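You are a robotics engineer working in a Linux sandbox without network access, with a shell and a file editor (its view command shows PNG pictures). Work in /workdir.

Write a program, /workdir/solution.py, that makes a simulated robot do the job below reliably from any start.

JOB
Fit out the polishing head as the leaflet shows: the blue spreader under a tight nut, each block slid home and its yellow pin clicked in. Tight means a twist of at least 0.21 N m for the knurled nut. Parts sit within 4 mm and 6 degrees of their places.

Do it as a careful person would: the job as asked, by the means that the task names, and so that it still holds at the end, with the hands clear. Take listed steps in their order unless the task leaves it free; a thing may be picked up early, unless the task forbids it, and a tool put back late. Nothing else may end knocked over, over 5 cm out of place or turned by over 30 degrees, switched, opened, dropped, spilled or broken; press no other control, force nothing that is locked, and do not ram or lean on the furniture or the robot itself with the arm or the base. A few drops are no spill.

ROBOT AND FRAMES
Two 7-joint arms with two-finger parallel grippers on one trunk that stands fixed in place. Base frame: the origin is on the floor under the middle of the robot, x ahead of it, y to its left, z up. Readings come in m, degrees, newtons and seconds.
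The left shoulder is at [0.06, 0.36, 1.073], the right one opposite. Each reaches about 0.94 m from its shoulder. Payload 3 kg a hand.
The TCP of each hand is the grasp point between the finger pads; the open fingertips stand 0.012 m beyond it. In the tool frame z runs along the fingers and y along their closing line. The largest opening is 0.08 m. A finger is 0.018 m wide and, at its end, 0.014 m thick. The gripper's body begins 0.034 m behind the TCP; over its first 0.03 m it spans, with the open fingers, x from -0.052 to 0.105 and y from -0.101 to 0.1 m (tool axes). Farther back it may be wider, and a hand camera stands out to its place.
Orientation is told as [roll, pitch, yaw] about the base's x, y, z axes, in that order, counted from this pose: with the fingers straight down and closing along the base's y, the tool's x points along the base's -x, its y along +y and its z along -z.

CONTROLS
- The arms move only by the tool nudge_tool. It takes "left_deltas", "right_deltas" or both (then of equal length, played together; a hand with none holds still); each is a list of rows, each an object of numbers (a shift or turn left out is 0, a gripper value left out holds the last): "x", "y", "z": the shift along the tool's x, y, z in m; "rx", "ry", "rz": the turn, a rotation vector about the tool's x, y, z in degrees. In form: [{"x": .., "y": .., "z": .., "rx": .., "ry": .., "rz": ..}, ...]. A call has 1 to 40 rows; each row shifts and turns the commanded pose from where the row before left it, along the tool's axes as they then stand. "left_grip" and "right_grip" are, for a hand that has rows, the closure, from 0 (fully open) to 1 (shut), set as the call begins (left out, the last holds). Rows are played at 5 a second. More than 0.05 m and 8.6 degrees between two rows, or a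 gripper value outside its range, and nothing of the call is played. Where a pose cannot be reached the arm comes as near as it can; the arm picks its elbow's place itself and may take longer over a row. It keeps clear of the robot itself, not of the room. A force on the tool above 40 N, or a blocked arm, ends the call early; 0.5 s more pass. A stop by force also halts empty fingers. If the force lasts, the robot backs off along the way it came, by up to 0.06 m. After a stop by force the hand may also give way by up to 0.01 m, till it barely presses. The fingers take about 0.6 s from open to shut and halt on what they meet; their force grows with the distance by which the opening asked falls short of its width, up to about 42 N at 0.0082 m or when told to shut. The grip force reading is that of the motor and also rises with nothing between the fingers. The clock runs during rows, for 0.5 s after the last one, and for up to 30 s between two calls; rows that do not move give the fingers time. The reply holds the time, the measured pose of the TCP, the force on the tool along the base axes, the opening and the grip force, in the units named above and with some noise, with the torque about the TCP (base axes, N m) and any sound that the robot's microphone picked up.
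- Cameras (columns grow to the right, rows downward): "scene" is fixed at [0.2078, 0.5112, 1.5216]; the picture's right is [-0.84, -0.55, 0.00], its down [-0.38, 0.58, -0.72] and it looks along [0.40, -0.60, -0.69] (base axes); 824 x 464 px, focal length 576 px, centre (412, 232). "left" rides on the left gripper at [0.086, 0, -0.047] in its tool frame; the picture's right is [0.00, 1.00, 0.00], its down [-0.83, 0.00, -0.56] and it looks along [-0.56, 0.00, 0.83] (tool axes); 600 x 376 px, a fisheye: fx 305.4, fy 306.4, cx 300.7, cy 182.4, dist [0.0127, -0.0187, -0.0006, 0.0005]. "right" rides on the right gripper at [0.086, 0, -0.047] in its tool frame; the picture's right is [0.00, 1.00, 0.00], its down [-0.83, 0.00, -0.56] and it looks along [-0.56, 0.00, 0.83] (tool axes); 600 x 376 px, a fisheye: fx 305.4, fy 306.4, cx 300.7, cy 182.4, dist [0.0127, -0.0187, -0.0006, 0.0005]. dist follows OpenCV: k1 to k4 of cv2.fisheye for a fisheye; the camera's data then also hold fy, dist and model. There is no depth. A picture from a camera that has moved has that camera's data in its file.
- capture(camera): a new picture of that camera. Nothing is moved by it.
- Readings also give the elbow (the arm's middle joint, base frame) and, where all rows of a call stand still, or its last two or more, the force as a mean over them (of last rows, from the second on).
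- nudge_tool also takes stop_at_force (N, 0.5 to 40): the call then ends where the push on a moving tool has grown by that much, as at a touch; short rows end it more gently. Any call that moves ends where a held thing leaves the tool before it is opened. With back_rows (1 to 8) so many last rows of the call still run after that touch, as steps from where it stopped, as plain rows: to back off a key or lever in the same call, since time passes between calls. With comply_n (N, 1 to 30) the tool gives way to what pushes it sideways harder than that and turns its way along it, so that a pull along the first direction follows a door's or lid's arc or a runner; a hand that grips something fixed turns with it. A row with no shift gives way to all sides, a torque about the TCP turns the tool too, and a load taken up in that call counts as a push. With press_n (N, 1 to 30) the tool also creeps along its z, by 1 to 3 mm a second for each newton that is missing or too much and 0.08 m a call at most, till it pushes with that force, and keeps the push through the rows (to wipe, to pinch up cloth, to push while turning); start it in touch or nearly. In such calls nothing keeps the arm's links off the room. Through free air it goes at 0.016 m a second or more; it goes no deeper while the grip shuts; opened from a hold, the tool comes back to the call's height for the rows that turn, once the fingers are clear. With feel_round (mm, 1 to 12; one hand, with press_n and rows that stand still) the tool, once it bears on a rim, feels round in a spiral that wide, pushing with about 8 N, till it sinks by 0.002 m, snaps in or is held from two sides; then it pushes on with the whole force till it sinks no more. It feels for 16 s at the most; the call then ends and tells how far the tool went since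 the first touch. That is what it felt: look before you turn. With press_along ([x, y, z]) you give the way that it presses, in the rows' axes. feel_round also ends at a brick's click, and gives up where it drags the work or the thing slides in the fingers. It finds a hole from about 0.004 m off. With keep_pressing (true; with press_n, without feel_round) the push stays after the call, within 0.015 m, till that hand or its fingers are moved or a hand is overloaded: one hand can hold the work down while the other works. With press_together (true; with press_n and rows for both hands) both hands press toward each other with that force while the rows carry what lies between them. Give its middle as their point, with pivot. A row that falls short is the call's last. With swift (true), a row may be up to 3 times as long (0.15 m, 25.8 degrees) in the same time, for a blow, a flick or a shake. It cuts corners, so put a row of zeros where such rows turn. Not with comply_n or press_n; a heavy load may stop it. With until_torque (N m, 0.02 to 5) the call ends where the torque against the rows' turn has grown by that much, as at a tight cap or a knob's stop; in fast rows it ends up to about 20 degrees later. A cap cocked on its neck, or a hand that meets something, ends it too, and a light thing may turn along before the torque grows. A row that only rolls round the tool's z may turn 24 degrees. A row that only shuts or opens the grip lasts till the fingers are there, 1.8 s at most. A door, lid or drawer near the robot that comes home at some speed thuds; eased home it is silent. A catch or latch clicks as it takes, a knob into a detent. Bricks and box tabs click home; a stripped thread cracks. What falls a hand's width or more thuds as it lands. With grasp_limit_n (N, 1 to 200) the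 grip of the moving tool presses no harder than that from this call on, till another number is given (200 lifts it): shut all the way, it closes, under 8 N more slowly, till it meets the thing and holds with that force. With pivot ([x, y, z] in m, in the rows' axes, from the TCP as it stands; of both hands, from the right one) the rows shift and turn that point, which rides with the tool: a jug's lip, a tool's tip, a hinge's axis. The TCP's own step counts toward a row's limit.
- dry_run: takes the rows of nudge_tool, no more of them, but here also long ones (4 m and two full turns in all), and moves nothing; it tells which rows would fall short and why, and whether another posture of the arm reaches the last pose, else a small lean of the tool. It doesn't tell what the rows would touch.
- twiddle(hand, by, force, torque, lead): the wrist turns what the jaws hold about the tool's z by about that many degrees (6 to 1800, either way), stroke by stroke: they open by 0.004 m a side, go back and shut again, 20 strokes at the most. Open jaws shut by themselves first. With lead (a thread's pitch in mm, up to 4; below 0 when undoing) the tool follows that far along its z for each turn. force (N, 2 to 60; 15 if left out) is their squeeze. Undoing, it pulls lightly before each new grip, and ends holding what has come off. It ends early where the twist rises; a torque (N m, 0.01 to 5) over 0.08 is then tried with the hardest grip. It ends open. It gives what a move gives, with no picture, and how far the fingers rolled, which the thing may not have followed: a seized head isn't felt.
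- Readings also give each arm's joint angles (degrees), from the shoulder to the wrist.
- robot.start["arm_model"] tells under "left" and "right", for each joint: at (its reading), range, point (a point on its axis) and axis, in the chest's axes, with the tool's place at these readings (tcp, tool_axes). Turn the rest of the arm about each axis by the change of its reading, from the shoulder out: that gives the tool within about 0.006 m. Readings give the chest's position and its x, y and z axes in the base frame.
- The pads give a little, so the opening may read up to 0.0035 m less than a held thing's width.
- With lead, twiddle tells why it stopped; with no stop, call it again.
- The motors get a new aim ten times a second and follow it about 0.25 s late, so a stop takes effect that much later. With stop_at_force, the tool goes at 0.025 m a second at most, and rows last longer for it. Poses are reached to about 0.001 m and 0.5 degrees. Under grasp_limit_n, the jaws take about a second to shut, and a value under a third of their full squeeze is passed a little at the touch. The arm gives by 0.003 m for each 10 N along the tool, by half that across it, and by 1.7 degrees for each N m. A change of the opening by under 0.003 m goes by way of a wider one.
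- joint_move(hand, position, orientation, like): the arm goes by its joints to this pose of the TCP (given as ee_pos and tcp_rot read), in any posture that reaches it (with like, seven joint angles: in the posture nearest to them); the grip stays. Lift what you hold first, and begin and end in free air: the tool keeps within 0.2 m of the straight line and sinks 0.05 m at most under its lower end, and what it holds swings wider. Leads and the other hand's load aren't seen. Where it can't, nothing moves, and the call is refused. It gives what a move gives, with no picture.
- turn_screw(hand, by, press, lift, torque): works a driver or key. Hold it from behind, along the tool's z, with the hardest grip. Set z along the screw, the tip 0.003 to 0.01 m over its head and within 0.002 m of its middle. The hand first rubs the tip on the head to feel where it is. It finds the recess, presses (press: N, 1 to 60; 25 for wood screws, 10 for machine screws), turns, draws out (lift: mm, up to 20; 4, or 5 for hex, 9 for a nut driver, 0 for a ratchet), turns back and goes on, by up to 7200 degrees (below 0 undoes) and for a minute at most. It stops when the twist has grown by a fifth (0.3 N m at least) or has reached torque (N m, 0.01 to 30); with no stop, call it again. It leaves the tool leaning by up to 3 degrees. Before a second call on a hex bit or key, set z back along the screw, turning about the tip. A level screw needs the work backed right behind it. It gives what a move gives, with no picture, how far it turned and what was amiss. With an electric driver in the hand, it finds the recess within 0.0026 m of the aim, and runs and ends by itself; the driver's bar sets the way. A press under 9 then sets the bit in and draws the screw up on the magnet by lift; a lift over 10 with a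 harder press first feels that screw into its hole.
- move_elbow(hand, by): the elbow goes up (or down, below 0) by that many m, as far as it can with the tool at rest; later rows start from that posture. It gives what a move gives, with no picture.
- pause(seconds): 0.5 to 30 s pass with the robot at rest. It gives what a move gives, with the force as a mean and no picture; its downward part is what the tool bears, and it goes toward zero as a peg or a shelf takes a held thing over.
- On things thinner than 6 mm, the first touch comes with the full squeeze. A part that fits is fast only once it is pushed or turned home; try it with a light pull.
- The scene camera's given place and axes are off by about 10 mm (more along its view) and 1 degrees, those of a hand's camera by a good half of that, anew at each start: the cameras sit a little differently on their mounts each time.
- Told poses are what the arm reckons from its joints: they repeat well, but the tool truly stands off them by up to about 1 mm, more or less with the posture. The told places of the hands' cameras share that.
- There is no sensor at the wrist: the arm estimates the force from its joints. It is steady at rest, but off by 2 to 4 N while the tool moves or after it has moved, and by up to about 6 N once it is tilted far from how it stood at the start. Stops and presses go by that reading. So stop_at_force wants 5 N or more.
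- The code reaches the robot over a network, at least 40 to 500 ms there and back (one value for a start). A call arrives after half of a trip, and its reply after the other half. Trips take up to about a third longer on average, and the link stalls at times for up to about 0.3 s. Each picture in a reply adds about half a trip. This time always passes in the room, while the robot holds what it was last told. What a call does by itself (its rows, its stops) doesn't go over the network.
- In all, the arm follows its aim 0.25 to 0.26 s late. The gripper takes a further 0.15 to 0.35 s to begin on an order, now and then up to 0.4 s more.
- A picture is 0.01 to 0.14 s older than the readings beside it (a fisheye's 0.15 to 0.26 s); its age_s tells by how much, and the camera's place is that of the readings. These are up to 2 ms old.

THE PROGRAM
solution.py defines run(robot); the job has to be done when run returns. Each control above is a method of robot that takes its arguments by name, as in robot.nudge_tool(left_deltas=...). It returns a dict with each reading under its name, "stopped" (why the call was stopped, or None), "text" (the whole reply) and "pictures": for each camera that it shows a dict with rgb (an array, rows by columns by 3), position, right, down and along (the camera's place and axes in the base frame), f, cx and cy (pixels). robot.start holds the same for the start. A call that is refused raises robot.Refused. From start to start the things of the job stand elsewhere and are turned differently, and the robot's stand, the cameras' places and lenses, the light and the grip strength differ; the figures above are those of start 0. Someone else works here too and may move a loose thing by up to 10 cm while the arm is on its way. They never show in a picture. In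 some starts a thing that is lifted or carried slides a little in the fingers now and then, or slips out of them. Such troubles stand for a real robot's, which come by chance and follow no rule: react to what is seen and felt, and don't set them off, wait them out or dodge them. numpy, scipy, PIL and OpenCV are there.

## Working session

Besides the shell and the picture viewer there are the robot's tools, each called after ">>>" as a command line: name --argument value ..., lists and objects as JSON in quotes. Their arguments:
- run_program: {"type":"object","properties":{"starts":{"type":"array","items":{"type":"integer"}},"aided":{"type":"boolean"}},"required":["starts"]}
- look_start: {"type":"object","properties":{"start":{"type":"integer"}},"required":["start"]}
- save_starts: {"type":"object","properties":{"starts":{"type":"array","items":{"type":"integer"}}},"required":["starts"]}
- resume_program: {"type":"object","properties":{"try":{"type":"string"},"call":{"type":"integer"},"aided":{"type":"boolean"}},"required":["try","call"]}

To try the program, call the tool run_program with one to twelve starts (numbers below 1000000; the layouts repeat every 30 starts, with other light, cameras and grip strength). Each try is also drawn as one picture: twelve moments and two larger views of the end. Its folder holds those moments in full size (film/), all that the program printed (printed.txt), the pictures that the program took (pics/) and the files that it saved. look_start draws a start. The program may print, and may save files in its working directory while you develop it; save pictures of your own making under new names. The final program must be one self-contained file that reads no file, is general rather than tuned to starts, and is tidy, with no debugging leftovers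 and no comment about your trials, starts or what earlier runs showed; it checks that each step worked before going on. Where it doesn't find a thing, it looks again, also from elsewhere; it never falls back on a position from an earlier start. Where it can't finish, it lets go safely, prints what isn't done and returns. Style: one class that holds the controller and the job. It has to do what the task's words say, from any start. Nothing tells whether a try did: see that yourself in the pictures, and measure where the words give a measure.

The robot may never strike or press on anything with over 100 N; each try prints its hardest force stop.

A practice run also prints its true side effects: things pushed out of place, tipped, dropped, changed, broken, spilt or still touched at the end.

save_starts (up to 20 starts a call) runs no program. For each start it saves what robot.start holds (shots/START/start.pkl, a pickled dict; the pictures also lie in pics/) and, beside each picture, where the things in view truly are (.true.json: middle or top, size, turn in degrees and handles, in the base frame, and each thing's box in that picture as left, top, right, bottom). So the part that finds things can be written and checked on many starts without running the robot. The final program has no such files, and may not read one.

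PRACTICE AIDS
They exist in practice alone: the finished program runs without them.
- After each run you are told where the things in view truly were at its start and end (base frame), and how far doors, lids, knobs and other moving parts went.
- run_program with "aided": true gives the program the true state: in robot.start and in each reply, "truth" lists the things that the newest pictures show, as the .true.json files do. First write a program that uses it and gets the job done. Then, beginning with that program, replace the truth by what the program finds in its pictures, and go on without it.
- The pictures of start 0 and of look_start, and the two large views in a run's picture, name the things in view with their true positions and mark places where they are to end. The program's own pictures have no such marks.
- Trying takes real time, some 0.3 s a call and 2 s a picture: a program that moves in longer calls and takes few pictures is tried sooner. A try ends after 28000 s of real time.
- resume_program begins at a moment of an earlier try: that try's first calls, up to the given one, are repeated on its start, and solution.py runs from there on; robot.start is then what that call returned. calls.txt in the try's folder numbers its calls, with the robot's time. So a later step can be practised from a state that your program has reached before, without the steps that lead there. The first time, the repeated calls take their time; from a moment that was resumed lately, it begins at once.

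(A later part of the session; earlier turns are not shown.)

```bash
cd /workdir/dev; cat part2.py | sed -n 1,480p
```

```text
class HeadFitter:
    """The controller and the job."""

    def __init__(self, robot):
        self.robot = robot
        self.state = robot.start
        self.arm = {hand: self.read_arm(hand) for hand in HANDS}
        self.mount = {camera: np.zeros(6) for camera in robot.start["pictures"]}
        self.neutral = {}
        self.bench = BENCH_Z
        self.head, self.slot_yaw = None, 0.0
        self.head_for = {}
        self.loose, self.fitted = [], []
        self.clutter = set()
        self.firm_ground = []
        self.aim = {}
        self.held = None
        self.failed, self.ratings = [], {}
        self.unsettled, self.last_seen = set(), None

    # ---- moving

    def read_arm(self, hand):
        model = self.robot.start["arm_model"][hand]
        points, fingers = np.array(model["point"]), np.array(model["tool_axes"])[2]
        wrist_to_tcp = np.array(model["tcp"]) - points[5]
        length = wrist_to_tcp @ fingers
        shoulder = np.array(self.robot.start["chest position"]) + points[1]
        forearm = points[5] - points[3]
        return Record(shoulder=shoulder, upper=np.linalg.norm(points[3] - points[1]), fore=np.linalg.norm(forearm),
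                      crook=np.arccos(abs(forearm @ model["axis"][4]) / np.linalg.norm(forearm)),
                      length=length, offset=np.linalg.norm(wrist_to_tcp - length * fingers),
                      roll_range=model["range"][6],
                      rest=shoulder + ([0.33, 0.0, -0.02] if hand == "right" else [0.30, 0.26, -0.02]))

    def azimuth(self, hand, point):
        return bearing(point - self.arm[hand].shoulder)

    def middle_yaw(self, hand, point):
        """The yaw at a point that leaves the wrist as much room to turn one way as the other."""
        return self.azimuth(hand, point) - SIDE[hand] * np.mean(self.arm[hand].roll_range)

    def slack(self, hand, tcp, yaw, lean):
        """How much farther the arm could stretch at a pose; below zero it cannot take the pose well."""
        arm, axes = self.arm[hand], tool_axes(yaw, lean)
        to_flange = tcp - arm.length * axes[:, 2] - arm.shoulder
        free_roll = SIDE[hand] * (bearing(to_flange) - yaw)
        roll = free_roll + wrap(bearing([-to_flange @ axes[:, 0], SIDE[hand] * to_flange @ axes[:, 1]]) - free_roll)
        allowed = np.clip(roll, arm.roll_range[0] + 4, arm.roll_range[1] - 4)
        if abs(roll - allowed) > 12:
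            return -1.0
        a = np.radians(allowed)
        wrist = to_flange - arm.offset * (SIDE[hand] * np.sin(a) * axes[:, 1] - np.cos(a) * axes[:, 0])
        distance = np.linalg.norm(wrist)
        cosine = (arm.fore ** 2 + distance ** 2 - arm.upper ** 2) / (2 * arm.fore * distance)
        forearm_dip = np.arcsin(-wrist[2] / distance) + np.arccos(min(cosine, 1.0)) + arm.crook
        fingers_dip = np.arctan2(-axes[2, 2], axes[:, 2] @ heading(bearing(wrist)))
        if distance < 0.28 or np.degrees(fingers_dip - forearm_dip) < 12:
            return -1.0
        return arm.upper + arm.fore - distance

    def tcp(self, hand):
        return np.array(self.state[hand + "_ee_pos"], float)

    def axes(self, hand):
        roll, pitch, yaw = self.state[hand + "_tcp_rot"]
        return tool_axes(yaw, pitch, roll)

    def pose(self, hand):
        """The measured pose, its yaw counted on through full turns of the wrist."""
        _, lean, yaw = self.state[hand + "_tcp_rot"]
        swing, bend, roll = self.state[hand + "_joint angles"][4:]
        expected = self.azimuth(hand, self.tcp(hand)) - SIDE[hand] * (roll + swing * np.cos(np.radians(bend)))
        return self.tcp(hand), expected + wrap(yaw - expected), lean

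    def rows_through(self, hand, poses, step, turn):
        """Rows for nudge_tool that lead through the given poses."""
        last, axes = self.pose(hand), self.axes(hand)
        here, rows = last[0], []
        aim = self.aim.get(hand)
        if aim is not None and np.linalg.norm(aim[0] - here) < 0.002:
            # Rows shift the commanded pose, which lies between the last aim and the measured pose.
            here = (here + aim[0]) / 2
            axes = Rotation.from_matrix([axes, tool_axes(*aim[1:])]).mean().as_matrix()
        for pose in poses:
            swing = np.hypot(pose[1] - last[1], pose[2] - last[2])
            count = int(max(1, np.ceil(np.linalg.norm(pose[0] - last[0]) / step), np.ceil(swing / turn)))
            for share in np.arange(1, count + 1) / count:
                there, yaw, lean = (a + share * (b - a) for a, b in zip(last, pose))
                new_axes = tool_axes(yaw, lean)
                values = [*((there - here) @ axes), *Rotation.from_matrix(axes.T @ new_axes).as_rotvec(degrees=True)]
                rows.append(dict(zip(("x", "y", "z", "rx", "ry", "rz"), map(float, values))))
                here, axes = there, new_axes
            last = pose
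        return rows

    def play(self, hand, rows, opening=None, **options):
        """Plays rows; tells whether they ran to their end."""
        if any(rows) or "press_n" in options:
            self.aim[hand] = None
        if opening is not None:
            options[hand + "_grip"] = float(np.clip(1 - opening / 0.08, 0, 1))
        for first in range(0, len(rows), 40):
            self.state = self.robot.nudge_tool(**{hand + "_deltas": rows[first:first + 40]}, **options)
            if self.state["stopped"]:
                return False
        return True

    def move(self, hand, *poses, step=0.045, turn=7.5, rest=0, **options):
        reached = self.play(hand, self.rows_through(hand, poses, step, turn) + [{}] * rest, **options)
        if reached:
            self.aim[hand] = poses[-1]
        return reached

    def glide(self, hand, *poses, **options):
        """A move that should meet nothing."""
        if not self.move(hand, *poses, rest=1, **options):
            raise RuntimeError(f"the {hand} arm was stopped: {self.state['stopped']}")

    def settle(self, hand, pose):
        """Brings the tool exactly to a pose nearby, unless it meets something."""
        for _ in range(3):
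            if np.linalg.norm(self.tcp(hand) - pose[0]) < 0.0007 or not self.feel(hand, pose, force=10.0, step=0.006):
                break
        turn = Rotation.from_matrix(self.axes(hand).T @ tool_axes(*pose[1:])).magnitude()
        if np.linalg.norm(self.tcp(hand) - pose[0]) > 0.004 or np.degrees(turn) > 5:
            raise RuntimeError(f"the {hand} arm falls short of its aim")

    def feel(self, hand, pose, force=6.0, step=0.003):
        """Moves until the pose is reached or something is met; tells whether it was reached."""
        return self.move(hand, pose, step=step, rest=1, stop_at_force=force)

    def grip(self, hand, opening):
        self.play(hand, [{}] * 2, opening=opening)

    def rise(self, hand, height):
        """Takes a hand straight up. After a push at the end of its reach, the arm may need a second call."""
        goal = raised(self.pose(hand), height)
        for _ in range(3):
            self.glide(hand, goal, step=0.012)
            if self.tcp(hand)[2] > goal[0][2] - 0.4 * height:
                return
        raise RuntimeError(f"the {hand} arm could not rise")

    def travel(self, hand, tcp, yaw, lean, **options):
        """Goes to a pose over the top of the work, turning the wrist where the arm has room to."""
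        here, yaw0, lean0 = self.pose(hand)
        depth = max(-(hand_points(0.08)[:, :3] @ tool_axes(0, tilt)[2]).min() for tilt in (lean0, lean))
        first, last = (np.array([p[0], p[1], max(p[2], self.bench + CARRY_HEIGHT + depth)]) for p in (here, tcp))
        poses = [(first, yaw0, lean0)] if first[2] > here[2] else []
        shoulder = self.arm[hand].shoulder
        for share in np.linspace(0, 1, 7)[1:-1]:
            point, way, tilt = (a + share * (b - a) for a, b in zip((first, yaw0, lean0), (last, yaw, lean)))
            while self.slack(hand, point, way, tilt) < 0 < tilt - 5 and flat_distance(point, shoulder) < 0.75:
                tilt -= 5
            while -1 < self.slack(hand, point, way, tilt) < 0.02:
                point = point + 0.005 * heading(bearing(shoulder - point))
            poses.append((point, way, tilt))
        poses.append((last, yaw, lean))
        if last[2] > tcp[2]:
            poses.append((tcp, yaw, lean))
        self.glide(hand, *poses, **options)

    def swing(self, hand, tcp, axes, like):
        """Goes to a pose by the joints, in the posture nearest to the given one."""
        angles = Rotation.from_matrix(axes * [-1.0, 1.0, -1.0]).as_euler("xyz", degrees=True)
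        self.state = self.robot.joint_move(hand=hand, position=tcp.tolist(), orientation=angles.tolist(), like=like)

    def park(self, hand):
        """Takes a hand out of the other arm's way, into a posture with the elbow up."""
        place = self.arm[hand].rest
        if np.linalg.norm(self.tcp(hand) - place) < 0.02:
            return
        yaw = self.azimuth(hand, place)
        tcp, way, lean = self.pose(hand)
        if tcp[2] < self.bench + 0.2:
            inward = 0.03 * heading(bearing(self.arm[hand].shoulder - tcp)) * (self.slack(hand, tcp, way, lean) < 0.05)
            self.travel(hand, np.r_[(tcp + inward)[:2], self.bench + 0.2], way, lean)
        try:
            self.swing(hand, place, tool_axes(yaw, 0.0), [SIDE[hand] * yaw, -25.0, 0.0, 148.0, 0.0, 58.0, 0.0])
        except self.robot.Refused:
            self.travel(hand, place, yaw, 0.0)

    def use(self, hand):
        """Clears the way for a hand."""
        self.park(OTHER[hand])

    # ---- seeing

    def look(self, hand):
        """A picture from a hand's camera, taken once the arm has come to rest."""
        self.state = self.robot.pause(seconds=0.5)
        picture = self.robot.capture(camera=hand)["pictures"][hand]
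        if hand not in self.neutral:
            self.neutral[hand] = np.median(log_colours(picture["rgb"])[:FINGER_ROW], axis=(0, 1))
        return make_view(picture, self.mount[hand], self.neutral[hand])

    def among(self, view, thing=None):
        """The view with all that may hide a thing in it."""
        return changed(view, blockers=self.columns(self.others(thing) if thing else self.fitted))

    def stand(self, hand, target, turn, lean, distance):
        """The pose from which a hand's camera looks at a point."""
        yaw = self.azimuth(hand, target) + SIDE[hand] * turn
        return target - tool_axes(yaw, lean) @ (CAMERA + distance * np.array([-0.5, 0.0, 0.866])), yaw, lean

    def look_at(self, hand, target, turn, lean, distance):
        """Takes a picture of a point with open fingers, or from as near to it as the arm reaches."""
        self.use(hand)
        tcp, yaw, lean = self.stand(hand, target, turn, lean, distance)
        shoulder = self.arm[hand].shoulder
        way = heading(bearing(shoulder - target)) * np.sign(flat_distance(tcp, shoulder) - 0.55)
        for _ in range(20):
            if self.slack(hand, tcp, yaw, lean) < 0.04:
                tcp = tcp + 0.01 * way
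        self.travel(hand, tcp, yaw, lean, opening=0.08)
        return self.look(hand)

    def look_down(self, target):
        """Takes a wide picture of a point with the nearer hand, as nearly from above as that reaches."""
        hand = self.nearer_hand(target)
        lean = next((lean for lean in range(20, -15, -5)
                     if self.slack(hand, *self.stand(hand, target, 0, lean, 0.26)) > 0.04), -15)
        return self.look_at(hand, target, 0, lean, 0.26)

    def nearer_hand(self, point):
        return min(HANDS, key=lambda hand: flat_distance(point, self.arm[hand].shoulder))

    def find_head(self):
        """Looks for the head from one place after another, until the right hand can measure it."""
        middle = np.array([0.6, 0.0, self.bench + DISC_HEIGHT])
        matches = [match_head(make_view(picture, self.mount[camera], 0.0), middle, 0.48)
                   for camera, picture in self.robot.start["pictures"].items()]
        stands = [("right", 0.50, -0.15, 15.0), ("right", 0.58, -0.20, 0.0), ("right", 0.42, -0.25, 25.0),
                  ("left", 0.50, 0.15, 15.0), ("left", 0.58, 0.30, 0.0), ("left", 0.42, 0.20, 25.0)]
        for hand, x, y, lean in stands:
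            self.use(hand)
            self.travel(hand, np.array([x, y, self.bench + 0.32]), 0.0, lean)
            matches.append(match_head(self.look(hand), middle, 0.48))
            best = max(matches, key=lambda match: match.score)
            if best.score > 0.55:
                self.head, self.slot_yaw, matches = best.place, best.yaw, []
                self.neutral.clear()
                if self.attempt(self.calibrate, "right"):
                    return
        raise RuntimeError("the polishing head was not found")

    def calibrate(self, hand):
        """Measures the head, and how the hand's camera sits on its mount, from the four pin holes."""
        views, fit = [], np.r_[self.head, self.slot_yaw, self.mount[hand]]
        start = fit.copy()
        spread = np.array([0.02, 0.02, 0.0002 if self.head_for else 0.001, 5.0, *[0.005] * 3, *[0.012] * 3])

        def misfit(x):
            holes = hole_places(x[:3], x[3])
            errors = [project(remounted(view, x[4:]), holes[k]) - pixel for view, k, pixel in marks]
            return np.concatenate([*errors, 0.3 * (x - start) / spread])

        stands = [(0, 25, 0.26), (-70, 0, 0.19), (10, 0, 0.16), (90, 10, 0.19), (170, 8, 0.19),
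                  (130, 15, 0.24), (45, 25, 0.22)]
        for count, stand in enumerate(stands, 1):
            views.append(self.look_at(hand, fit[:3], *stand))
            for rough in (True, False):
                marks = []
                for view in views:
                    view = remounted(view, fit[4:])
                    rails = match_head(view, fit[:3], 0.07)
                    centre = rails.place if rough and rails.score > 0.5 else fit[:3]
                    for k, guess in enumerate(hole_places(centre, fit[3])):
                        hole = find_hole(view, guess, HOLE_RADIUS, 0.02 if rough else 0.004)
                        if hole is not None:
                            marks.append((view, k, project(view, hole)))
                result = least_squares(misfit, fit, loss="soft_l1" if rough else "cauchy", x_scale=spread)
                fit = result.x
            good = np.sum(np.hypot(*result.fun[:2 * len(marks)].reshape(-1, 2).T) < 1.0)
            if count >= 5 and good >= 13:
                break
        if good < 9:
            raise RuntimeError(f"the {hand} camera could not make out the holes of the head")
        if not self.head_for:
            self.head, self.slot_yaw, self.bench = fit[:3], fit[3], fit[2] - DISC_HEIGHT
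        self.mount[hand], self.head_for[hand] = fit[4:], fit[:3]
        for view in views:
            self.take_stock(remounted(view, fit[4:]))

    def head_error(self, hand, view, near):
        """How far the head lies from its noted place for this arm as it now stands, by the holes in view."""
        errors, weights = [self.head_for[hand] - self.head], [0.3]
        for guess in hole_places(self.head, self.slot_yaw):
            hole = find_hole(view, guess, HOLE_RADIUS, 0.003)
            if hole is not None and flat_distance(hole, guess) < 0.003:
                errors.append(hole - guess)
                weights.append(3.0 if flat_distance(hole, near) < 0.01 else 0.5)
        return np.average(errors, axis=0, weights=weights) * [1, 1, 0]

    def in_work_area(self, point):
        x, y, _ = point - self.head
        return -0.4 < x < LEAFLET_FOOT and -0.26 < y < 0.6

    def is_astray(self, thing):
        """Whether a thing is anywhere but upright on the bench, or in the rack if it is a pin."""
        return bool(thing.tilt) or abs(thing.place[2] - self.bench - KINDS[thing.name].rest) > 0.003

    def take_stock(self, view):
        """Notes the loose things and the low clutter that a view shows around the head."""
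        self.forget(*[old for old in self.loose if is_gone(self.among(view, old), old)])
        for thing in detect(self.among(view), self.bench):
            if not self.in_work_area(thing.place) or flat_distance(thing.place, self.head) < DISC_RADIUS:
                continue
            same = [old for old in self.loose if flat_distance(old.place, thing.place) < 0.02
                    and (old.name == "rack") == (thing.name == "rack")]
            if any(map(self.is_astray, same)) or (thing.name in self.unsettled and not same):
                continue
            if all(thing.score / thing.range > old.score / old.range or thing.range < 0.22 for old in same):
                self.forget(*same)
                self.loose.append(thing)
        rows, columns = np.nonzero(cv2.erode(view.masks["salmon"], np.ones((3, 3))) > 0.7)
        points = cast(view, np.c_[columns, rows], self.bench + 0.005)
        steep = np.hypot(*(points - view.origin)[:, :2].T) < view.origin[2] - self.bench
        self.clutter.update(map(tuple, np.round(points[steep, :2] / 0.006).astype(int)))

    def forget(self, *things):
        self.loose = [old for old in self.loose if not any(old is thing for thing in things)]

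    def others(self, thing):
        return [other for other in self.loose + self.fitted if not is_same(other, thing)]

    def missing(self):
        """The kinds of which a part has been neither fitted nor found."""
        return lacking(self.loose + self.fitted)

    def examine(self, view, name, spot):
        """Looks from three more sides at a spot that a view shows, and notes the part if it lies there."""
        def merit(pose):
            rays = np.array([eye_of(pose)] + [other.origin for other in views]) - spot
            rays /= np.linalg.norm(rays, axis=1)[:, None]
            return np.arccos(min((rays[1:] @ rays[0]).max(), 1.0)) - 1.5 * self.hidden(pose, guess, view.blockers)

        hand, views = self.nearer_hand(spot), [view]
        guess = part(name, spot - KINDS[name].hull.mean(0) + 0.005 * UP)
        stands = [self.stand(hand, spot, turn, lean, 0.2) for turn, lean in product(range(-60, 181, 40), (-10, 5, 22))]
        stands = [pose for pose in stands
                  if self.slack(hand, *pose) > 0.03 and self.clearance(pose, 0.08, view.blockers) > 0.02]
        self.use(hand)
        for _ in range(min(3, len(stands))):
            self.travel(hand, *max(stands, key=merit), opening=0.08)
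            views.append(changed(self.look(hand), blockers=view.blockers))
        thing = locate(views, name, spot, self.bench)
        if thing.score > 0.55 and not any(is_same(thing, other) for other in self.loose + self.fitted):
            self.loose.append(thing)

    def survey(self):
        """Looks over the bench from one place after another until all parts are known.

        Parts of an unsettled kind may have fallen and lie anyhow, so each is examined from several sides.
        """
        def take_in(view):
            self.take_stock(view)
            view = changed(view, blockers=self.columns(self.loose + self.fitted))
            for name in self.unsettled:
                for spot in traces(view, name, self.loose + self.fitted, self.bench):
                    if name in self.missing() and self.in_work_area(spot) and seen.count(nearest(spot)) < 2:
                        seen.append(nearest(spot))
                        self.examine(view, name, spot)

        def nearest(spot):
            return next((old for old in seen if flat_distance(old, spot) < 0.02), tuple(spot))

        seen = []
        stands = [("left", -0.10, 0.26, 0.32), ("left", -0.01, 0.14, 0.22), ("right", -0.12, -0.02, 0.30),
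                  ("right", 0.0, -0.14, 0.22), ("left", -0.06, 0.44, 0.26), ("left", -0.16, 0.12, 0.22),
                  ("right", -0.18, -0.10, 0.22), ("left", 0.06, 0.14, 0.18)]
        if self.last_seen is not None:
            around = [self.last_seen, *(self.head + [x, y, 0.0] for x, y in ((-0.15, 0.0), (0.04, 0.1), (0.04, -0.1)))]
            for target in sorted(around, key=lambda point: flat_distance(point, self.last_seen)):
                if self.missing():
                    take_in(self.look_down(np.r_[target[:2], self.bench + 0.03]))
        for hand, x, y, distance in stands:
            if self.missing():
                take_in(self.look_at(hand, self.head + [x, y, -DISC_HEIGHT], 0, 20, distance))

    # ---- planning

    def columns(self, things, clutter=()):
        """The head, some things and the clutter, as upright columns."""
        x, y, z = self.head
        rows = [(x, y, 0, DISC_RADIUS, DISC_RADIUS, DISC_RADIUS, z), (x, y, 0, 0.005, 0.005, 0.005, z + STUD_TOP),
                (x, y, self.slot_yaw, HUB_HALF, HUB_HALF, 0, z + HUB_TOP)]
        for yaw, side in product(self.slot_yaw + 90.0 * np.arange(4), (-0.5, 0.5)):
            middle = self.head + turned(yaw) @ [(RAIL_START + RAIL_END) / 2, side * (RAIL_INNER + RAIL_OUTER), 0]
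            rows.append((*middle[:2], yaw, (RAIL_END - RAIL_START) / 2, (RAIL_OUTER - RAIL_INNER) / 2, 0, z + RAIL_TOP))
        for thing in things:
            rows += columns_of(thing)
        rows += [(0.006 * i, 0.006 * j, 0, 0.008, 0.008, 0.008, self.bench + 0.01) for i, j in clutter]
        return np.array(rows)

    def clearance(self, pose, opening, columns):
        """The least room around the hand at a pose."""
        tcp, yaw, lean = pose
        shape = hand_points(round(opening, 3))
        points = tcp + shape[:, :3] @ tool_axes(yaw, lean).T
        points[:, 2] -= shape[:, 3]
        if points[:, 2].min() < self.bench:
            return -1.0
        reach = np.where(columns[:, 6] > points[shape[:, 3] > 0, 2].min() - 0.01, 0.13, 0.06)
        near = np.hypot(*(columns[:, :2] - tcp[:2]).T) - columns[:, 3] < reach
        # Heights are known much better than places, so room underneath counts four times.
        room = gaps(points * [1, 1, 4], columns[near] * [1, 1, 1, 1, 1, 1, 4]).min(1, initial=1.0) - shape[:, 3]
        to_leaflet = (self.head - points + [LEAFLET_FOOT, 0, -DISC_HEIGHT]) @ turned(pitch=LEAFLET_SLOPE)[:, 0]
        return min(room.min(), to_leaflet.min())

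    def safest_opening(self, pose, width, columns):
        """The opening that shares the room best between a part of some width and what stands around it."""
        return width + max((0.012, 0.008, 0.005),
                           key=lambda play: min(self.clearance(pose, width + play, columns), play / 2))

    def hidden(self, pose, thing, columns):
        """The share of a thing that the hand's camera cannot see at a pose."""
        return 1 - in_sight(eye_of(pose), hull_of(thing), columns).mean()

    def best_yaw(self, hand, grasp, spot, columns):
        """The least cost of holding a part at a spot, which is a thing or a seat, and the tool's yaw for that."""
        best, is_seat = (np.inf, None), hasattr(spot, "entry")
        if flat_distance(spot.place, self.arm[OTHER[hand]].rest) < 0.27:
            return best
        middle, favourite = self.middle_yaw(hand, spot.place), self.azimuth(hand, spot.place)
        if is_seat and spot.final and spot.name == "nut":
            favourite = middle + NUT_STROKE / 2
        stops = [changed(spot, place=place) for place in (spot.entry if is_seat else [spot.place])]
        sweep = 0.0 if is_seat else grasp.sweep
        plays = [0.006] if is_seat else np.linspace(0.012, 0.08 - grasp.width, 3) if sweep else [0.012]
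        turns = [(grasp.turn, grasp.width)] if spot.tilt % 180 else KINDS[spot.name].turns
        for turn, width in turns:
            yaw = middle + wrap(spot.yaw + turn - middle)
            poses = [holding(grasp, stop, yaw, sweep) for stop in stops]
            slack = min(self.slack(hand, *pose) for pose in poses)
            if width != grasp.width or slack < 0.004:
                continue
            cost = 40 * (1 - ramp(slack, 0, 0.035)) ** 2 + 0.02 * abs(yaw - favourite)
            cost += 30 * sum(tried == hand and flat_distance(place, spot.place) < 0.01 and abs(way - yaw) < 25
                             for tried, place, way in self.failed)
            if is_seat and spot.final:
                cost += 3 + 3 * np.cos(np.radians(turn)) * (spot.name in ("block", "pin"))
            if cost >= best[0]:
                continue
            room = min(self.clearance(pose, width + play, columns) for pose, play in product(poses, plays))
            if room > (0.0 if is_seat and spot.name != "pin" else -0.004):
                cost += 40 * (1 - min(room / 0.006, 1.0)) ** 2
                if not is_seat and cost < best[0]:
                    cost += 30 * self.hidden(raised(poses[0], HOVER), spot, columns) ** 2
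                best = min(best, (cost, yaw), key=lambda pair: pair[0])
        return best

    def plan(self, things, seat, without=None, limit=np.inf):
        """The best way of taking one of the things and setting it on a seat with one hand, or None.

        Where the things stand for a later state of a known thing, that one is left out of the picture.
        """
        def rated(spot, columns, *more):
            key = (hand, grasp.lean, grasp.offset, grasp.width, grasp.turn, *spot.place, spot.yaw, spot.tilt, *more)
            if key not in self.ratings:
                self.ratings[key] = self.best_yaw(hand, grasp, spot, columns)
            return self.ratings[key]

        best = None
        at_seat = self.columns(self.others(without) if without else self.loose + self.fitted, self.clutter)
        for thing in things:
            at_thing = self.columns(self.others(without or thing), self.clutter)
            for grasp, hand in product(grasps(thing, seat), HANDS):
                cost = grasp.cost + 3 * (np.linalg.norm(self.tcp(hand) - self.arm[hand].rest) < 0.02)
                if cost >= limit or (thing.tilt and cost + rated(thing, at_thing, grasp.sweep)[0] >= limit):
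                    continue
                placing, place_yaw = rated(seat, at_seat)
                if cost + placing < limit:
                    picking, pick_yaw = rated(thing, at_thing, grasp.sweep)
                    if cost + placing + picking < limit:
                        limit = cost + placing + picking
                        best = changed(grasp, hand=hand, cost=limit, thing=thing, seat=seat,
                                       pick_yaw=pick_yaw, place_yaw=place_yaw)
        return best
```

```bash
cd /workdir/dev; cat part2.py | sed -n 480,963p
```

```text
        return best

    def bench_seats(self, thing, tilt, count=12):
        """Free places on the bench for a thing at a tilt, the roomiest and handiest first."""
        shape = changed(thing, tilt=tilt, spin=thing.spin * bool(tilt))
        low, high = extent_of(shape)
        ground = cv2.convexHull(np.array(self.firm_ground, np.float32))
        spots = level_grid(np.arange(-0.3, 0.0, 0.02), np.arange(-0.2, 0.45, 0.02), 0.0).reshape(-1, 3)
        spots = np.array([p for p in spots + self.head - DISC_HEIGHT * UP
                          if cv2.pointPolygonTest(ground, (float(p[0]), float(p[1])), True) > -0.005])
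        room = gaps(spots, self.columns(self.others(thing), self.clutter)).min(1) - np.hypot(*(high - low)[:2]) / 2
        handiness = np.minimum(room, 0.075 if tilt else 0.035) - 0.1 * np.hypot(spots[:, 0] - 0.55, spots[:, 1])
        best = [i for i in np.argsort(-handiness) if room[i] > 0.005][:count]
        yaws = range(0, 360, 45) if tilt % 180 else range(0, 180, 45) if thing.name == "block" else [0]
        return [stopover(shape, spots[i] - turned(yaw) @ np.r_[(low + high)[:2] / 2, low[2]], yaw)
                for i, yaw in product(best, yaws)]

    def disc_seats(self, pin):
        """Places between the slots, where the hand can lean far enough out over the rim to stand a fallen pin up."""
        return [stopover(changed(pin, tilt=0), self.head + 0.085 * heading(way), way + 180)
                for way in self.slot_yaw + np.arange(45.0, 360.0, 90.0)]

    def plan_among(self, thing, seats, without=None, limit=np.inf):
        """The best way of taking a thing to any of the seats, or None."""
        best = None
        for seat in seats:
            best = self.plan([thing], seat, without, best.cost - 10 if best else limit) or best
        return best

    def plan_by_bench(self, thing, tilts, seats, known, limit):
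        """The first move of a way to one of the seats, with a stop on the bench for each of the tilts, or None."""
        if not tilts:
            return self.plan_among(thing, seats, known, limit)
        for stop in self.bench_seats(known, tilts[0]):
            first = self.plan([thing], stop, known, limit)
            if first and self.plan_by_bench(at_rest(stop), tilts[1:], seats, known, limit):
                return first
        return None

    def routes(self, thing, seats):
        """The ways back for a thing that has gone astray, the shortest first: the tilts of its stops, and its goals."""
        if under := [seat for seat in seats if is_on(thing, seat)]:
            return [((), under)]
        if is_overturned(thing):
            return [((), self.bench_seats(thing, thing.tilt))]
        if thing.name == "pin" and not thing.tilt:
            return [((), seats)]
        goals = seats + (self.disc_seats(thing) if thing.name == "pin" else [])
        if thing.name == "pin" and thing.tilt == 90:
            return [((), goals)] * int(middle_of(thing)[2] < self.bench + 0.012) + [((90,), goals)]
        falls_right = at_rest(thing).tilt == at_rest(changed(thing, tilt=righted(thing))).tilt
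        return [((righted(thing),), goals), ((thing.tilt,) if falls_right else (thing.tilt, righted(thing)), goals)]

    def plan_for(self, seats):
        """The next move towards the open seats of a kind. What has gone astray is cleared up first."""
        things, self.ratings = [thing for thing in self.loose if thing.name == seats[0].name], {}
        for thing in filter(self.is_astray, things):
            for limit, (tilts, goals) in product((60, np.inf), self.routes(thing, seats)):
                if plan := self.plan_by_bench(thing, tilts, goals, thing, limit):
                    return plan
        things = [thing for thing in things if not self.is_astray(thing)]
        best = self.plan(things, seats[0])
        for thing in things:
            if thing.name != "pin" and (best is None or best.cost > 70):
                self.ratings = {}
                if plan := self.plan_by_bench(thing, (0,), seats[:1], thing, best.cost - 20 if best else np.inf):
                    return plan
        if best is None:
            raise RuntimeError(f"no {seats[0].name} could be found and brought to its place")
        return best

    # ---- handling

    def pick(self, plan):
        """Takes the planned thing; tells whether it was still as planned for."""
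        hand, thing, columns = plan.hand, plan.thing, self.columns(self.others(plan.thing))
        self.last_seen = thing.place
        self.use(hand)
        pose = holding(plan, thing, plan.pick_yaw, plan.sweep)
        opening = 0.08 if plan.sweep else self.safest_opening(pose, plan.width, columns)
        room = self.clearance(pose, opening, columns)
        hover = HOVER if self.hidden(raised(pose, HOVER), thing, columns) < 0.5 else 0.12
        self.travel(hand, *raised(pose, hover), opening=opening)
        above = self.among(self.look(hand), thing)
        seen = measure([above], thing)
        self.forget(thing)
        if seen.score > 0.45:
            self.loose.append(seen)
        self.take_stock(above)
        period = 360.0 if thing.tilt else KINDS[thing.name].period
        turn = wrap(seen.yaw - thing.yaw, period) if period else 0.0
        if seen.score <= 0.45 or flat_distance(seen.place, thing.place) > 0.008 or abs(turn) > 15:
            return False
        pose = holding(plan, seen, plan.pick_yaw + turn, plan.sweep)
        if self.clearance(pose, opening, self.columns(self.others(seen))) < min(room - 0.002, 0.0):
            return False
        self.glide(hand, raised(pose, 0.035))
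        self.feel(hand, raised(pose, 0.002), force=7.0, step=0.005)
        if self.tcp(hand)[2] - pose[0][2] > 0.005:
            raise RuntimeError(f"the fingers met something on their way down to the {thing.name}")
        near = self.among(self.look(hand), seen)
        if exposure(near, seen) > 0.6:
            closer = measure([above, near], seen, free_height=True)
            if closer.score < 0.3:
                raise RuntimeError(f"the {thing.name} is not between the fingers")
            if thing.name != "pin":
                seen = changed(closer, place=np.r_[closer.place[:2], max(closer.place[2], seen.place[2])])
        self.settle(hand, holding(plan, seen, pose[1], plan.sweep))
        self.clasp(plan)
        self.forget(*[other for other in self.loose if is_same(other, seen)])
        seen.place = seen.place + plan.sweep * heading(pose[1] + 90)
        self.held, plan.thing, plan.pick_yaw = plan, seen, pose[1]
        gripped = self.look(hand)
        plan.in_hand = (seen.place - self.tcp(hand)) @ self.axes(hand) * [1, 0, 1] - [0, plan.offset[1], 0]
        plan.sag = sag(gripped, self.held_part(plan, seen, plan.pick_yaw))
        self.lift(plan)
        return True

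    def clasp(self, plan):
        """Shuts the fingers gently, and firmly once they have the part between them."""
        for force, tolerance in ((12.0, 0.006), (200.0, 0.003)):
            self.play(plan.hand, [{}] * 2, opening=0.0, grasp_limit_n=force)
            if not self.holds(plan, tolerance):
                raise RuntimeError(f"the fingers missed the {plan.thing.name}")

    def holds(self, plan, tolerance=0.004):
        return abs(self.state[plan.hand + "_grip_width"] - plan.width + 0.001) < tolerance

    def lift(self, plan):
        """Lifts the held part, first drawing it out from under the rim of the disc or the lips of the rails."""
        thing, (tcp, yaw, lean) = plan.thing, self.pose(plan.hand)
        column = np.array(columns_of(thing)[0])
        outward = heading(bearing(column[:3] - self.head))
        extent = np.abs(outward @ turned(thing.yaw))[:2] @ (column[3:5] - column[5]) + column[5]
        clear = 0.0
        if thing.place[2] < self.head[2] - 0.02 and (thing.name != "pin" or self.is_astray(thing)):
            clear, tcp = DISC_RADIUS + extent + 0.003, tcp + 0.003 * UP
        elif thing.name == "block" and thing.place[2] < self.head[2] + 0.003:
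            clear = BLOCK_ENTRY
        tcp = tcp + max(0.0, clear - flat_distance(column, self.head)) * outward
        self.glide(plan.hand, (tcp, yaw, lean), (tcp + 0.02 * UP, yaw, lean), step=0.005)

    def held_part(self, plan, spot, yaw):
        """The part in the hand, while the tool is turned as it would be to hold it at a spot with that yaw."""
        place = self.tcp(plan.hand) + self.axes(plan.hand) @ plan.in_hand
        way = spot.yaw if spot.tilt else plan.thing.yaw + yaw - plan.pick_yaw
        return part(spot.name, place, way, spot.tilt, plan.thing.spin)

    def bring(self, plan, spot, yaw, height):
        """Carries the held part to a height over a spot; gives the pose that would set it there."""
        hand = plan.hand
        pose = holding(plan, spot, yaw)
        self.travel(hand, *raised(pose, height + 0.012))
        view = self.look(hand)
        if not self.holds(plan):
            raise RuntimeError(f"the {spot.name} has left the fingers")
        slid = sag(view, self.held_part(plan, spot, yaw)) - plan.sag
        if slid > 0.004:
            plan.in_hand = plan.in_hand - slid * UP @ self.axes(hand)
        tcp = spot.place - tool_axes(*pose[1:]) @ plan.in_hand
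        if flat_distance(spot.place, self.head) < DISC_RADIUS:
            tcp += self.head_error(hand, view, spot.place)
        self.settle(hand, raised((tcp, *pose[1:]), height))
        return tcp, *pose[1:]

    def press(self, hand, force, **options):
        """Pushes straight down with a force."""
        down = [float(value) for value in -UP @ self.axes(hand)]
        self.play(hand, [{}] * 5, press_n=force, press_along=down, **options)

    def release(self, plan):
        self.grip(plan.hand, plan.width + 0.006)
        self.held = None
        self.rise(plan.hand, 0.04)

    def set_down(self, plan, spot, yaw):
        """Sets the held part on the bench, or back where it was taken from."""
        hand = plan.hand
        pose = self.bring(plan, spot, yaw, 0.016)
        self.feel(hand, raised(pose, -0.003))
        if spot.name == "pin" and not self.is_astray(spot) and self.tcp(hand)[2] - pose[0][2] > 0.006:
            self.press(hand, 8.0, feel_round=5.0)
        self.release(plan)
        self.last_seen = spot.place
        self.take_stock(self.look(hand))

    def hand_over(self, plan):
        """Has the other hand take the held part from the opposite side, and makes the plan that hand's."""
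        def face(hand, tcp, lean):
            self.swing(hand, tcp, turned(roll=90 * SIDE[hand]) @ tool_axes(45.0, lean),
                       [5.0, 5.0, 20.0, 148.0, 112.0, 77.0, -65.0 - 45 * SIDE[hand]])
            if self.state["stopped"]:
                raise RuntimeError(f"the {hand} arm was stopped: {self.state['stopped']}")

        giver, taker, lean = plan.hand, OTHER[plan.hand], self.pose(plan.hand)[2]
        seats, columns = self.bench_seats(plan.thing, 0, 80), self.columns(self.loose, self.clutter)
        grasp = next(grasps(seats[0], seats[0]))
        (_, yaw), seat = min(((self.best_yaw(taker, grasp, seat, columns), seat) for seat in seats),
                             key=lambda option: option[0][0])
        if yaw is None:
            raise RuntimeError(f"the {taker} hand has no room to set the {seat.name} down")
        self.park(giver)
        self.grip(taker, 0.07)
        face(giver, np.array([max(0.42, self.head[0] - 0.25), 0.05, self.bench + 0.28]), lean)
        place = self.tcp(giver) + self.axes(giver) @ plan.in_hand
        face(taker, place + [0.0, SIDE[giver] * 0.07, 0.0], 0.0)
        self.play(taker, [{"z": 0.005}] * 12 + [{}], stop_at_force=8.0)
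        self.clasp(changed(plan, hand=taker))
        vars(plan).update(vars(grasp), hand=taker, thing=seat, seat=seat, pick_yaw=yaw, place_yaw=yaw, sag=0.0,
                          in_hand=(place - self.tcp(taker)) @ self.axes(taker) * [1, 0, 1])

    def turn_over(self, plan):
        """Rights the held part by a change of hands, and takes the hands apart again however that goes."""
        self.attempt(self.hand_over, plan)
        self.grip(OTHER[plan.hand], 0.07)
        self.play(OTHER[plan.hand], [{"z": -0.025}] * 4)
        self.use(plan.hand)
        self.park(plan.hand)

    def fit_spreader(self, plan):
        hand = plan.hand
        pose = self.bring(plan, plan.seat, plan.place_yaw, STUD_TOP - HUB_TOP + 0.004)
        self.feel(hand, raised(pose, -0.003))
        if self.tcp(hand)[2] - pose[0][2] > 0.012:
            self.press(hand, 8.0, feel_round=4.0)
        if self.tcp(hand)[2] - pose[0][2] > 0.012:
            raise RuntimeError("the spreader did not go over the stud")
        self.release(plan)

    def roll(self, hand, angle, step, lead=0.0, shift=np.zeros(3), **options):
        """Turns the tool clockwise about its own axis, following a thread; tells how far it got."""
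        before, count = self.pose(hand)[1], int(max(1, np.ceil(abs(angle) / step)))
        rows = [dict(zip("xyz", map(float, shift @ self.axes(hand))))] if shift.any() else []
        self.play(hand, rows + [{"rz": angle / count, "z": lead * angle / 360 / count}] * count, **options)
        return before - self.pose(hand)[1]

    def regrip_nut(self, plan, tcp, yaw, opening):
        """Opens the fingers, turns back to a yaw and takes the nut again."""
        hand = plan.hand
        self.grip(hand, plan.width + 0.01)
        self.held = None
        self.roll(hand, self.pose(hand)[1] - yaw, 24, shift=tcp - self.tcp(hand))
        for _ in range(2):
            if np.linalg.norm(tcp - self.tcp(hand)) > 0.0015:
                self.roll(hand, 0.0, 24, shift=tcp - self.tcp(hand))
        self.grip(hand, opening)
        if not self.holds(plan):
            raise RuntimeError("the nut is not on the stud")

    def tighten(self, plan, tcp, yaw):
        """Turns the nut slowly with the hardest grip; tells whether it withstood the torque."""
        self.regrip_nut(plan, tcp, yaw, 0.0)
        self.roll(plan.hand, 60.0, 3, THREAD_PITCH, until_torque=NUT_TORQUE)
        withstood = "torque" in (self.state["stopped"] or "")
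        if withstood:
            self.roll(plan.hand, 12.0, 3)
        return withstood

    def fit_nut(self, plan):
        hand = plan.hand
        pose = self.bring(plan, plan.seat, plan.place_yaw, THREAD_LENGTH + 0.005)
        if self.feel(hand, raised(pose, 0.003), step=0.002):
            raise RuntimeError("the nut missed the stud")
        self.play(hand, [{"z": 0.001}])
        self.wind_nut(plan, pose[0])

    def wind_nut(self, plan, axis):
        """Winds the nut down stroke by stroke, until it has twice withstood the torque."""
        hand, tcp = plan.hand, np.r_[axis[:2], plan.seat.place[2] + 0.019]
        middle, wound, proofs = self.middle_yaw(hand, tcp), 0.0, 0
        for _ in range(16):
            stroke = self.pose(hand)[1] - middle + NUT_STROKE / 2
            wound += self.roll(hand, stroke, 20, THREAD_PITCH, until_torque=0.3)
            if self.state["stopped"] or wound * THREAD_PITCH / 360 > 0.85 * THREAD_LENGTH:
                while proofs < 2 and self.tighten(plan, tcp, middle + 30):
                    proofs += 1
            if proofs == 2:
                self.release(plan)
                return
            self.regrip_nut(plan, tcp, middle + NUT_STROKE / 2, plan.width - 0.006)
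        raise RuntimeError("the nut did not come tight")

    def fit_block(self, plan):
        hand, (entry, home) = plan.hand, plan.seat.entry
        tcp, yaw, lean = self.bring(plan, changed(plan.seat, place=entry), plan.place_yaw, RAIL_TOP + 0.003)
        self.feel(hand, (tcp - 0.003 * UP, yaw, lean))
        inward = (home - entry) / np.linalg.norm(home - entry)
        for force, back in ((14.0, 0.0), (20.0, 0.004), (26.0, 0.004)):
            if back:
                self.feel(hand, (self.tcp(hand) - back * inward, yaw, lean), force=20.0)
            self.grip(hand, plan.width + 0.004)
            self.grip(hand, 0.0)
            goal = np.r_[(tcp + home - entry)[:2], self.tcp(hand)[2] - 0.0007]
            self.feel(hand, (goal + 0.008 * inward, yaw, lean), force=force)
            short = (goal - self.tcp(hand)) @ inward
            if short < 0.003:
                break
        if short > 0.008:
            self.feel(hand, (goal + entry - home, yaw, lean), force=30.0)
            raise RuntimeError("the block did not slide home")
        self.release(plan)

    def fit_pin(self, plan):
        hand = plan.hand
        tcp, yaw, lean = self.bring(plan, plan.seat, plan.place_yaw, PIN_SHANK + 0.004)
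        free = self.clearance((tcp, yaw, lean), plan.width, self.columns(self.fitted)) > 0.0005
        for shift in (0.0, 0.004, -0.004):
            pose = (tcp + shift * heading(yaw), yaw, lean)
            if shift:
                self.rise(hand, 0.005)
                self.glide(hand, raised(pose, self.tcp(hand)[2] - tcp[2]))
            self.feel(hand, raised(pose, 0.002), step=0.002)
            touch = self.tcp(hand)[2]
            self.press(hand, 20.0 if free else 8.0, feel_round=3.0)
            clicked = self.heard_click()
            if clicked or self.tcp(hand)[2] < max(touch - 0.004, tcp[2] + PIN_SHANK - 0.004):
                self.release(plan)
                if not clicked:
                    self.press_pin(hand, plan.seat, yaw, lean)
                return
        raise RuntimeError("the pin did not find its hole")

    def press_pin(self, hand, seat, yaw, lean):
        """Presses a pin that stands in its hole home with the shut fingertips."""
        self.grip(hand, 0.0)
        fingertip = tool_axes(yaw, lean) @ [-0.009 * np.clip(lean / 10, -1, 1), 0, 0.012]
        pose = (seat.place + self.head_for[hand] - self.head + 0.036 * UP - fingertip, yaw, lean)
        self.settle(hand, raised(pose, 0.014))
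        self.feel(hand, pose, step=0.002)
        self.press(hand, 28.0)
        home = self.heard_click() or self.tcp(hand)[2] < pose[0][2] + 0.002
        self.rise(hand, 0.04)
        self.grip(hand, 0.05)
        if not home:
            raise RuntimeError("the pin did not click in")

    def secure(self, plan):
        """Tightens a nut, or clicks in a pin, that is found on its seat."""
        hand, seat = plan.hand, plan.seat
        tcp, yaw, lean = holding(plan, seat, plan.place_yaw)
        self.forget(plan.thing)
        self.use(hand)
        self.travel(hand, tcp + 0.03 * UP, yaw, lean, opening=plan.width + 0.012)
        if seat.name == "pin":
            self.press_pin(hand, seat, yaw, lean)
        elif seat.name == "nut":
            tcp = tcp + self.head_error(hand, self.look(hand), seat.place)
            self.settle(hand, (tcp + 0.003 * UP, yaw, lean))
            self.clasp(plan)
            self.wind_nut(plan, tcp)

    def heard_click(self):
        return "snap" in str(self.state.get("heard"))

    # ---- the job

    def seats(self):
        """The places on the head, in the order of the leaflet; of blocks and pins, the farthest first."""
        def seat(name, entry, place, yaw=self.slot_yaw, leans=None):
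            return part(name, place, yaw, entry=entry, leans=leans, final=True)

        hub = self.head + HUB_TOP * UP
        nut = hub + 0.009 * UP
        upright = next(([0] if lean == 0 else [lean, -lean] for lean in range(0, 9) for hand in HANDS
                        if self.slack(hand, nut + 0.016 * UP, self.azimuth(hand, nut), -lean) > 0.005), [0])
        seats = [seat("spreader", [hub], hub), seat("nut", [nut], nut, leans=upright)]
        away = self.head - self.arm["right"].shoulder
        slots = sorted(self.slot_yaw + 90.0 * np.arange(4), key=lambda yaw: -away @ heading(yaw))
        for yaw in slots:
            entry, home = (self.head + radius * heading(yaw) for radius in (BLOCK_ENTRY, BLOCK_HOME))
            seats.append(seat("block", [entry, home], home, yaw))
        for yaw in slots:
            hole = self.head + HOLE_ORBIT * heading(yaw)
            seats.append(seat("pin", [hole - 0.006 * UP], hole - PIN_SHANK * UP, yaw))
        return seats

    def attempt(self, step, *arguments):
        """Takes a step that may go wrong; tells whether it went well."""
        try:
            step(*arguments)
            return True
        except (RuntimeError, self.robot.Refused) as trouble:
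            print("Trouble:", trouble)
            return False

    def put_back(self, plan):
        self.rise(plan.hand, 0.02)
        self.set_down(plan, plan.thing, plan.pick_yaw)

    def recover(self, plan):
        """Marks the pose at which a move went wrong, puts back what is still held, and takes the hand up."""
        hand, tcp = plan.hand, self.tcp(plan.hand)
        self.unsettled.add(plan.thing.name)
        self.last_seen = tcp
        if not self.held or self.holds(plan):
            poses = (hand, plan.thing.place, plan.pick_yaw), (hand, plan.seat.place, plan.place_yaw)
            self.failed.append(min(poses, key=lambda pose: flat_distance(pose[1], tcp)))
        if self.held and self.holds(plan):
            self.attempt(self.put_back, plan)
        self.held = None
        self.grip(hand, min(0.08, self.state[hand + "_grip_width"] + 0.008))
        self.move(hand, raised(self.pose(hand), max(0.0, self.bench + 0.14 - self.tcp(hand)[2])), step=0.012)

    def shows_seated(self, hand, view, seat):
        """Whether a view shows the part on a seat."""
        view = self.among(view, seat)
        place = seat.place + self.head_error(hand, view, seat.place)
        seen = measure([view], changed(seat, place=place))
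        askew = seat.name == "block" and abs(wrap(seen.yaw - seat.yaw, 180.0)) > 6
        return seen.score > 0.45 and flat_distance(seen.place, place) < 0.004 and not askew

    def is_seated(self, hand, seat):
        """Whether the part is on a seat; where the first look leaves a doubt, the hand looks from elsewhere."""
        return self.shows_seated(hand, self.look(hand), seat) or any(
            self.shows_seated(hand, self.look_at(hand, self.head, turn, lean, 0.2), seat)
            for turn, lean in ((0, 15), (90, 10), (170, 8)))

    def carry_out(self, plan):
        """Makes a planned move, and notes the part as fitted if it is then seen on its seat."""
        fitters = {"spreader": self.fit_spreader, "nut": self.fit_nut, "block": self.fit_block, "pin": self.fit_pin}
        seat = plan.seat
        if not seat.final:
            if self.pick(plan):
                if is_overturned(plan.thing) and abs(self.pose(plan.hand)[2]) < 22:
                    self.turn_over(plan)
                self.set_down(plan, plan.seat, plan.place_yaw)
            return
        if is_on(plan.thing, seat):
            self.secure(plan)
        elif self.pick(plan):
            fitters[seat.name](plan)
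        else:
            return
        if not self.is_seated(plan.hand, seat):
            raise RuntimeError(f"the {seat.name} is not in its place")
        self.fitted.append(seat)

    def fit(self, seats):
        """Fits a part on one of the open seats of its kind, starting afresh after any trouble."""
        count = len(self.fitted)
        for _ in range(12):
            self.attempt(self.survey)
            plan = self.plan_for(seats)
            if not self.attempt(self.carry_out, plan):
                self.recover(plan)
            if len(self.fitted) > count:
                return
        raise RuntimeError(f"the {seats[0].name} could not be fitted")

    def open_seats(self, seats):
        return [seat for seat in seats if not any(seat is done for done in self.fitted)]

    def inspect(self):
        """Looks over the head from two sides and strikes out the parts that are no longer in their places."""
        for turn, lean in ((170, 8), (0, 15)):
            view = self.look_at(self.nearer_hand(self.head), self.head, turn, lean, 0.2)
            self.fitted = [seat for seat in self.fitted if not is_gone(self.among(view, seat), seat)]
        self.unsettled.update(self.missing())
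        self.last_seen = self.head

    def fit_out(self):
        self.find_head()
        self.calibrate("left")
        self.survey()
        self.firm_ground = [thing.place[:2] for thing in self.loose] + [self.head[:2]]
        self.unsettled = {"pin", *self.missing()}
        seats = self.seats()
        for _ in range(3):
            while todo := self.open_seats(seats):
                self.fit([seat for seat in todo if seat.name == todo[0].name])
            self.inspect()
            if not self.open_seats(seats):
                return

    def run(self):
        self.attempt(self.fit_out)
        for hand in sorted(HANDS, key=lambda hand: -flat_distance(self.tcp(hand), self.arm[hand].rest)):
            self.attempt(self.park, hand)
        undone = ", ".join(f"{count} x {name}" for name, count in lacking(self.fitted).items())
        print(f"Not fitted: {undone}" if undone else "The polishing head is fitted out.")


def run(robot):
    HeadFitter(robot).run()
```

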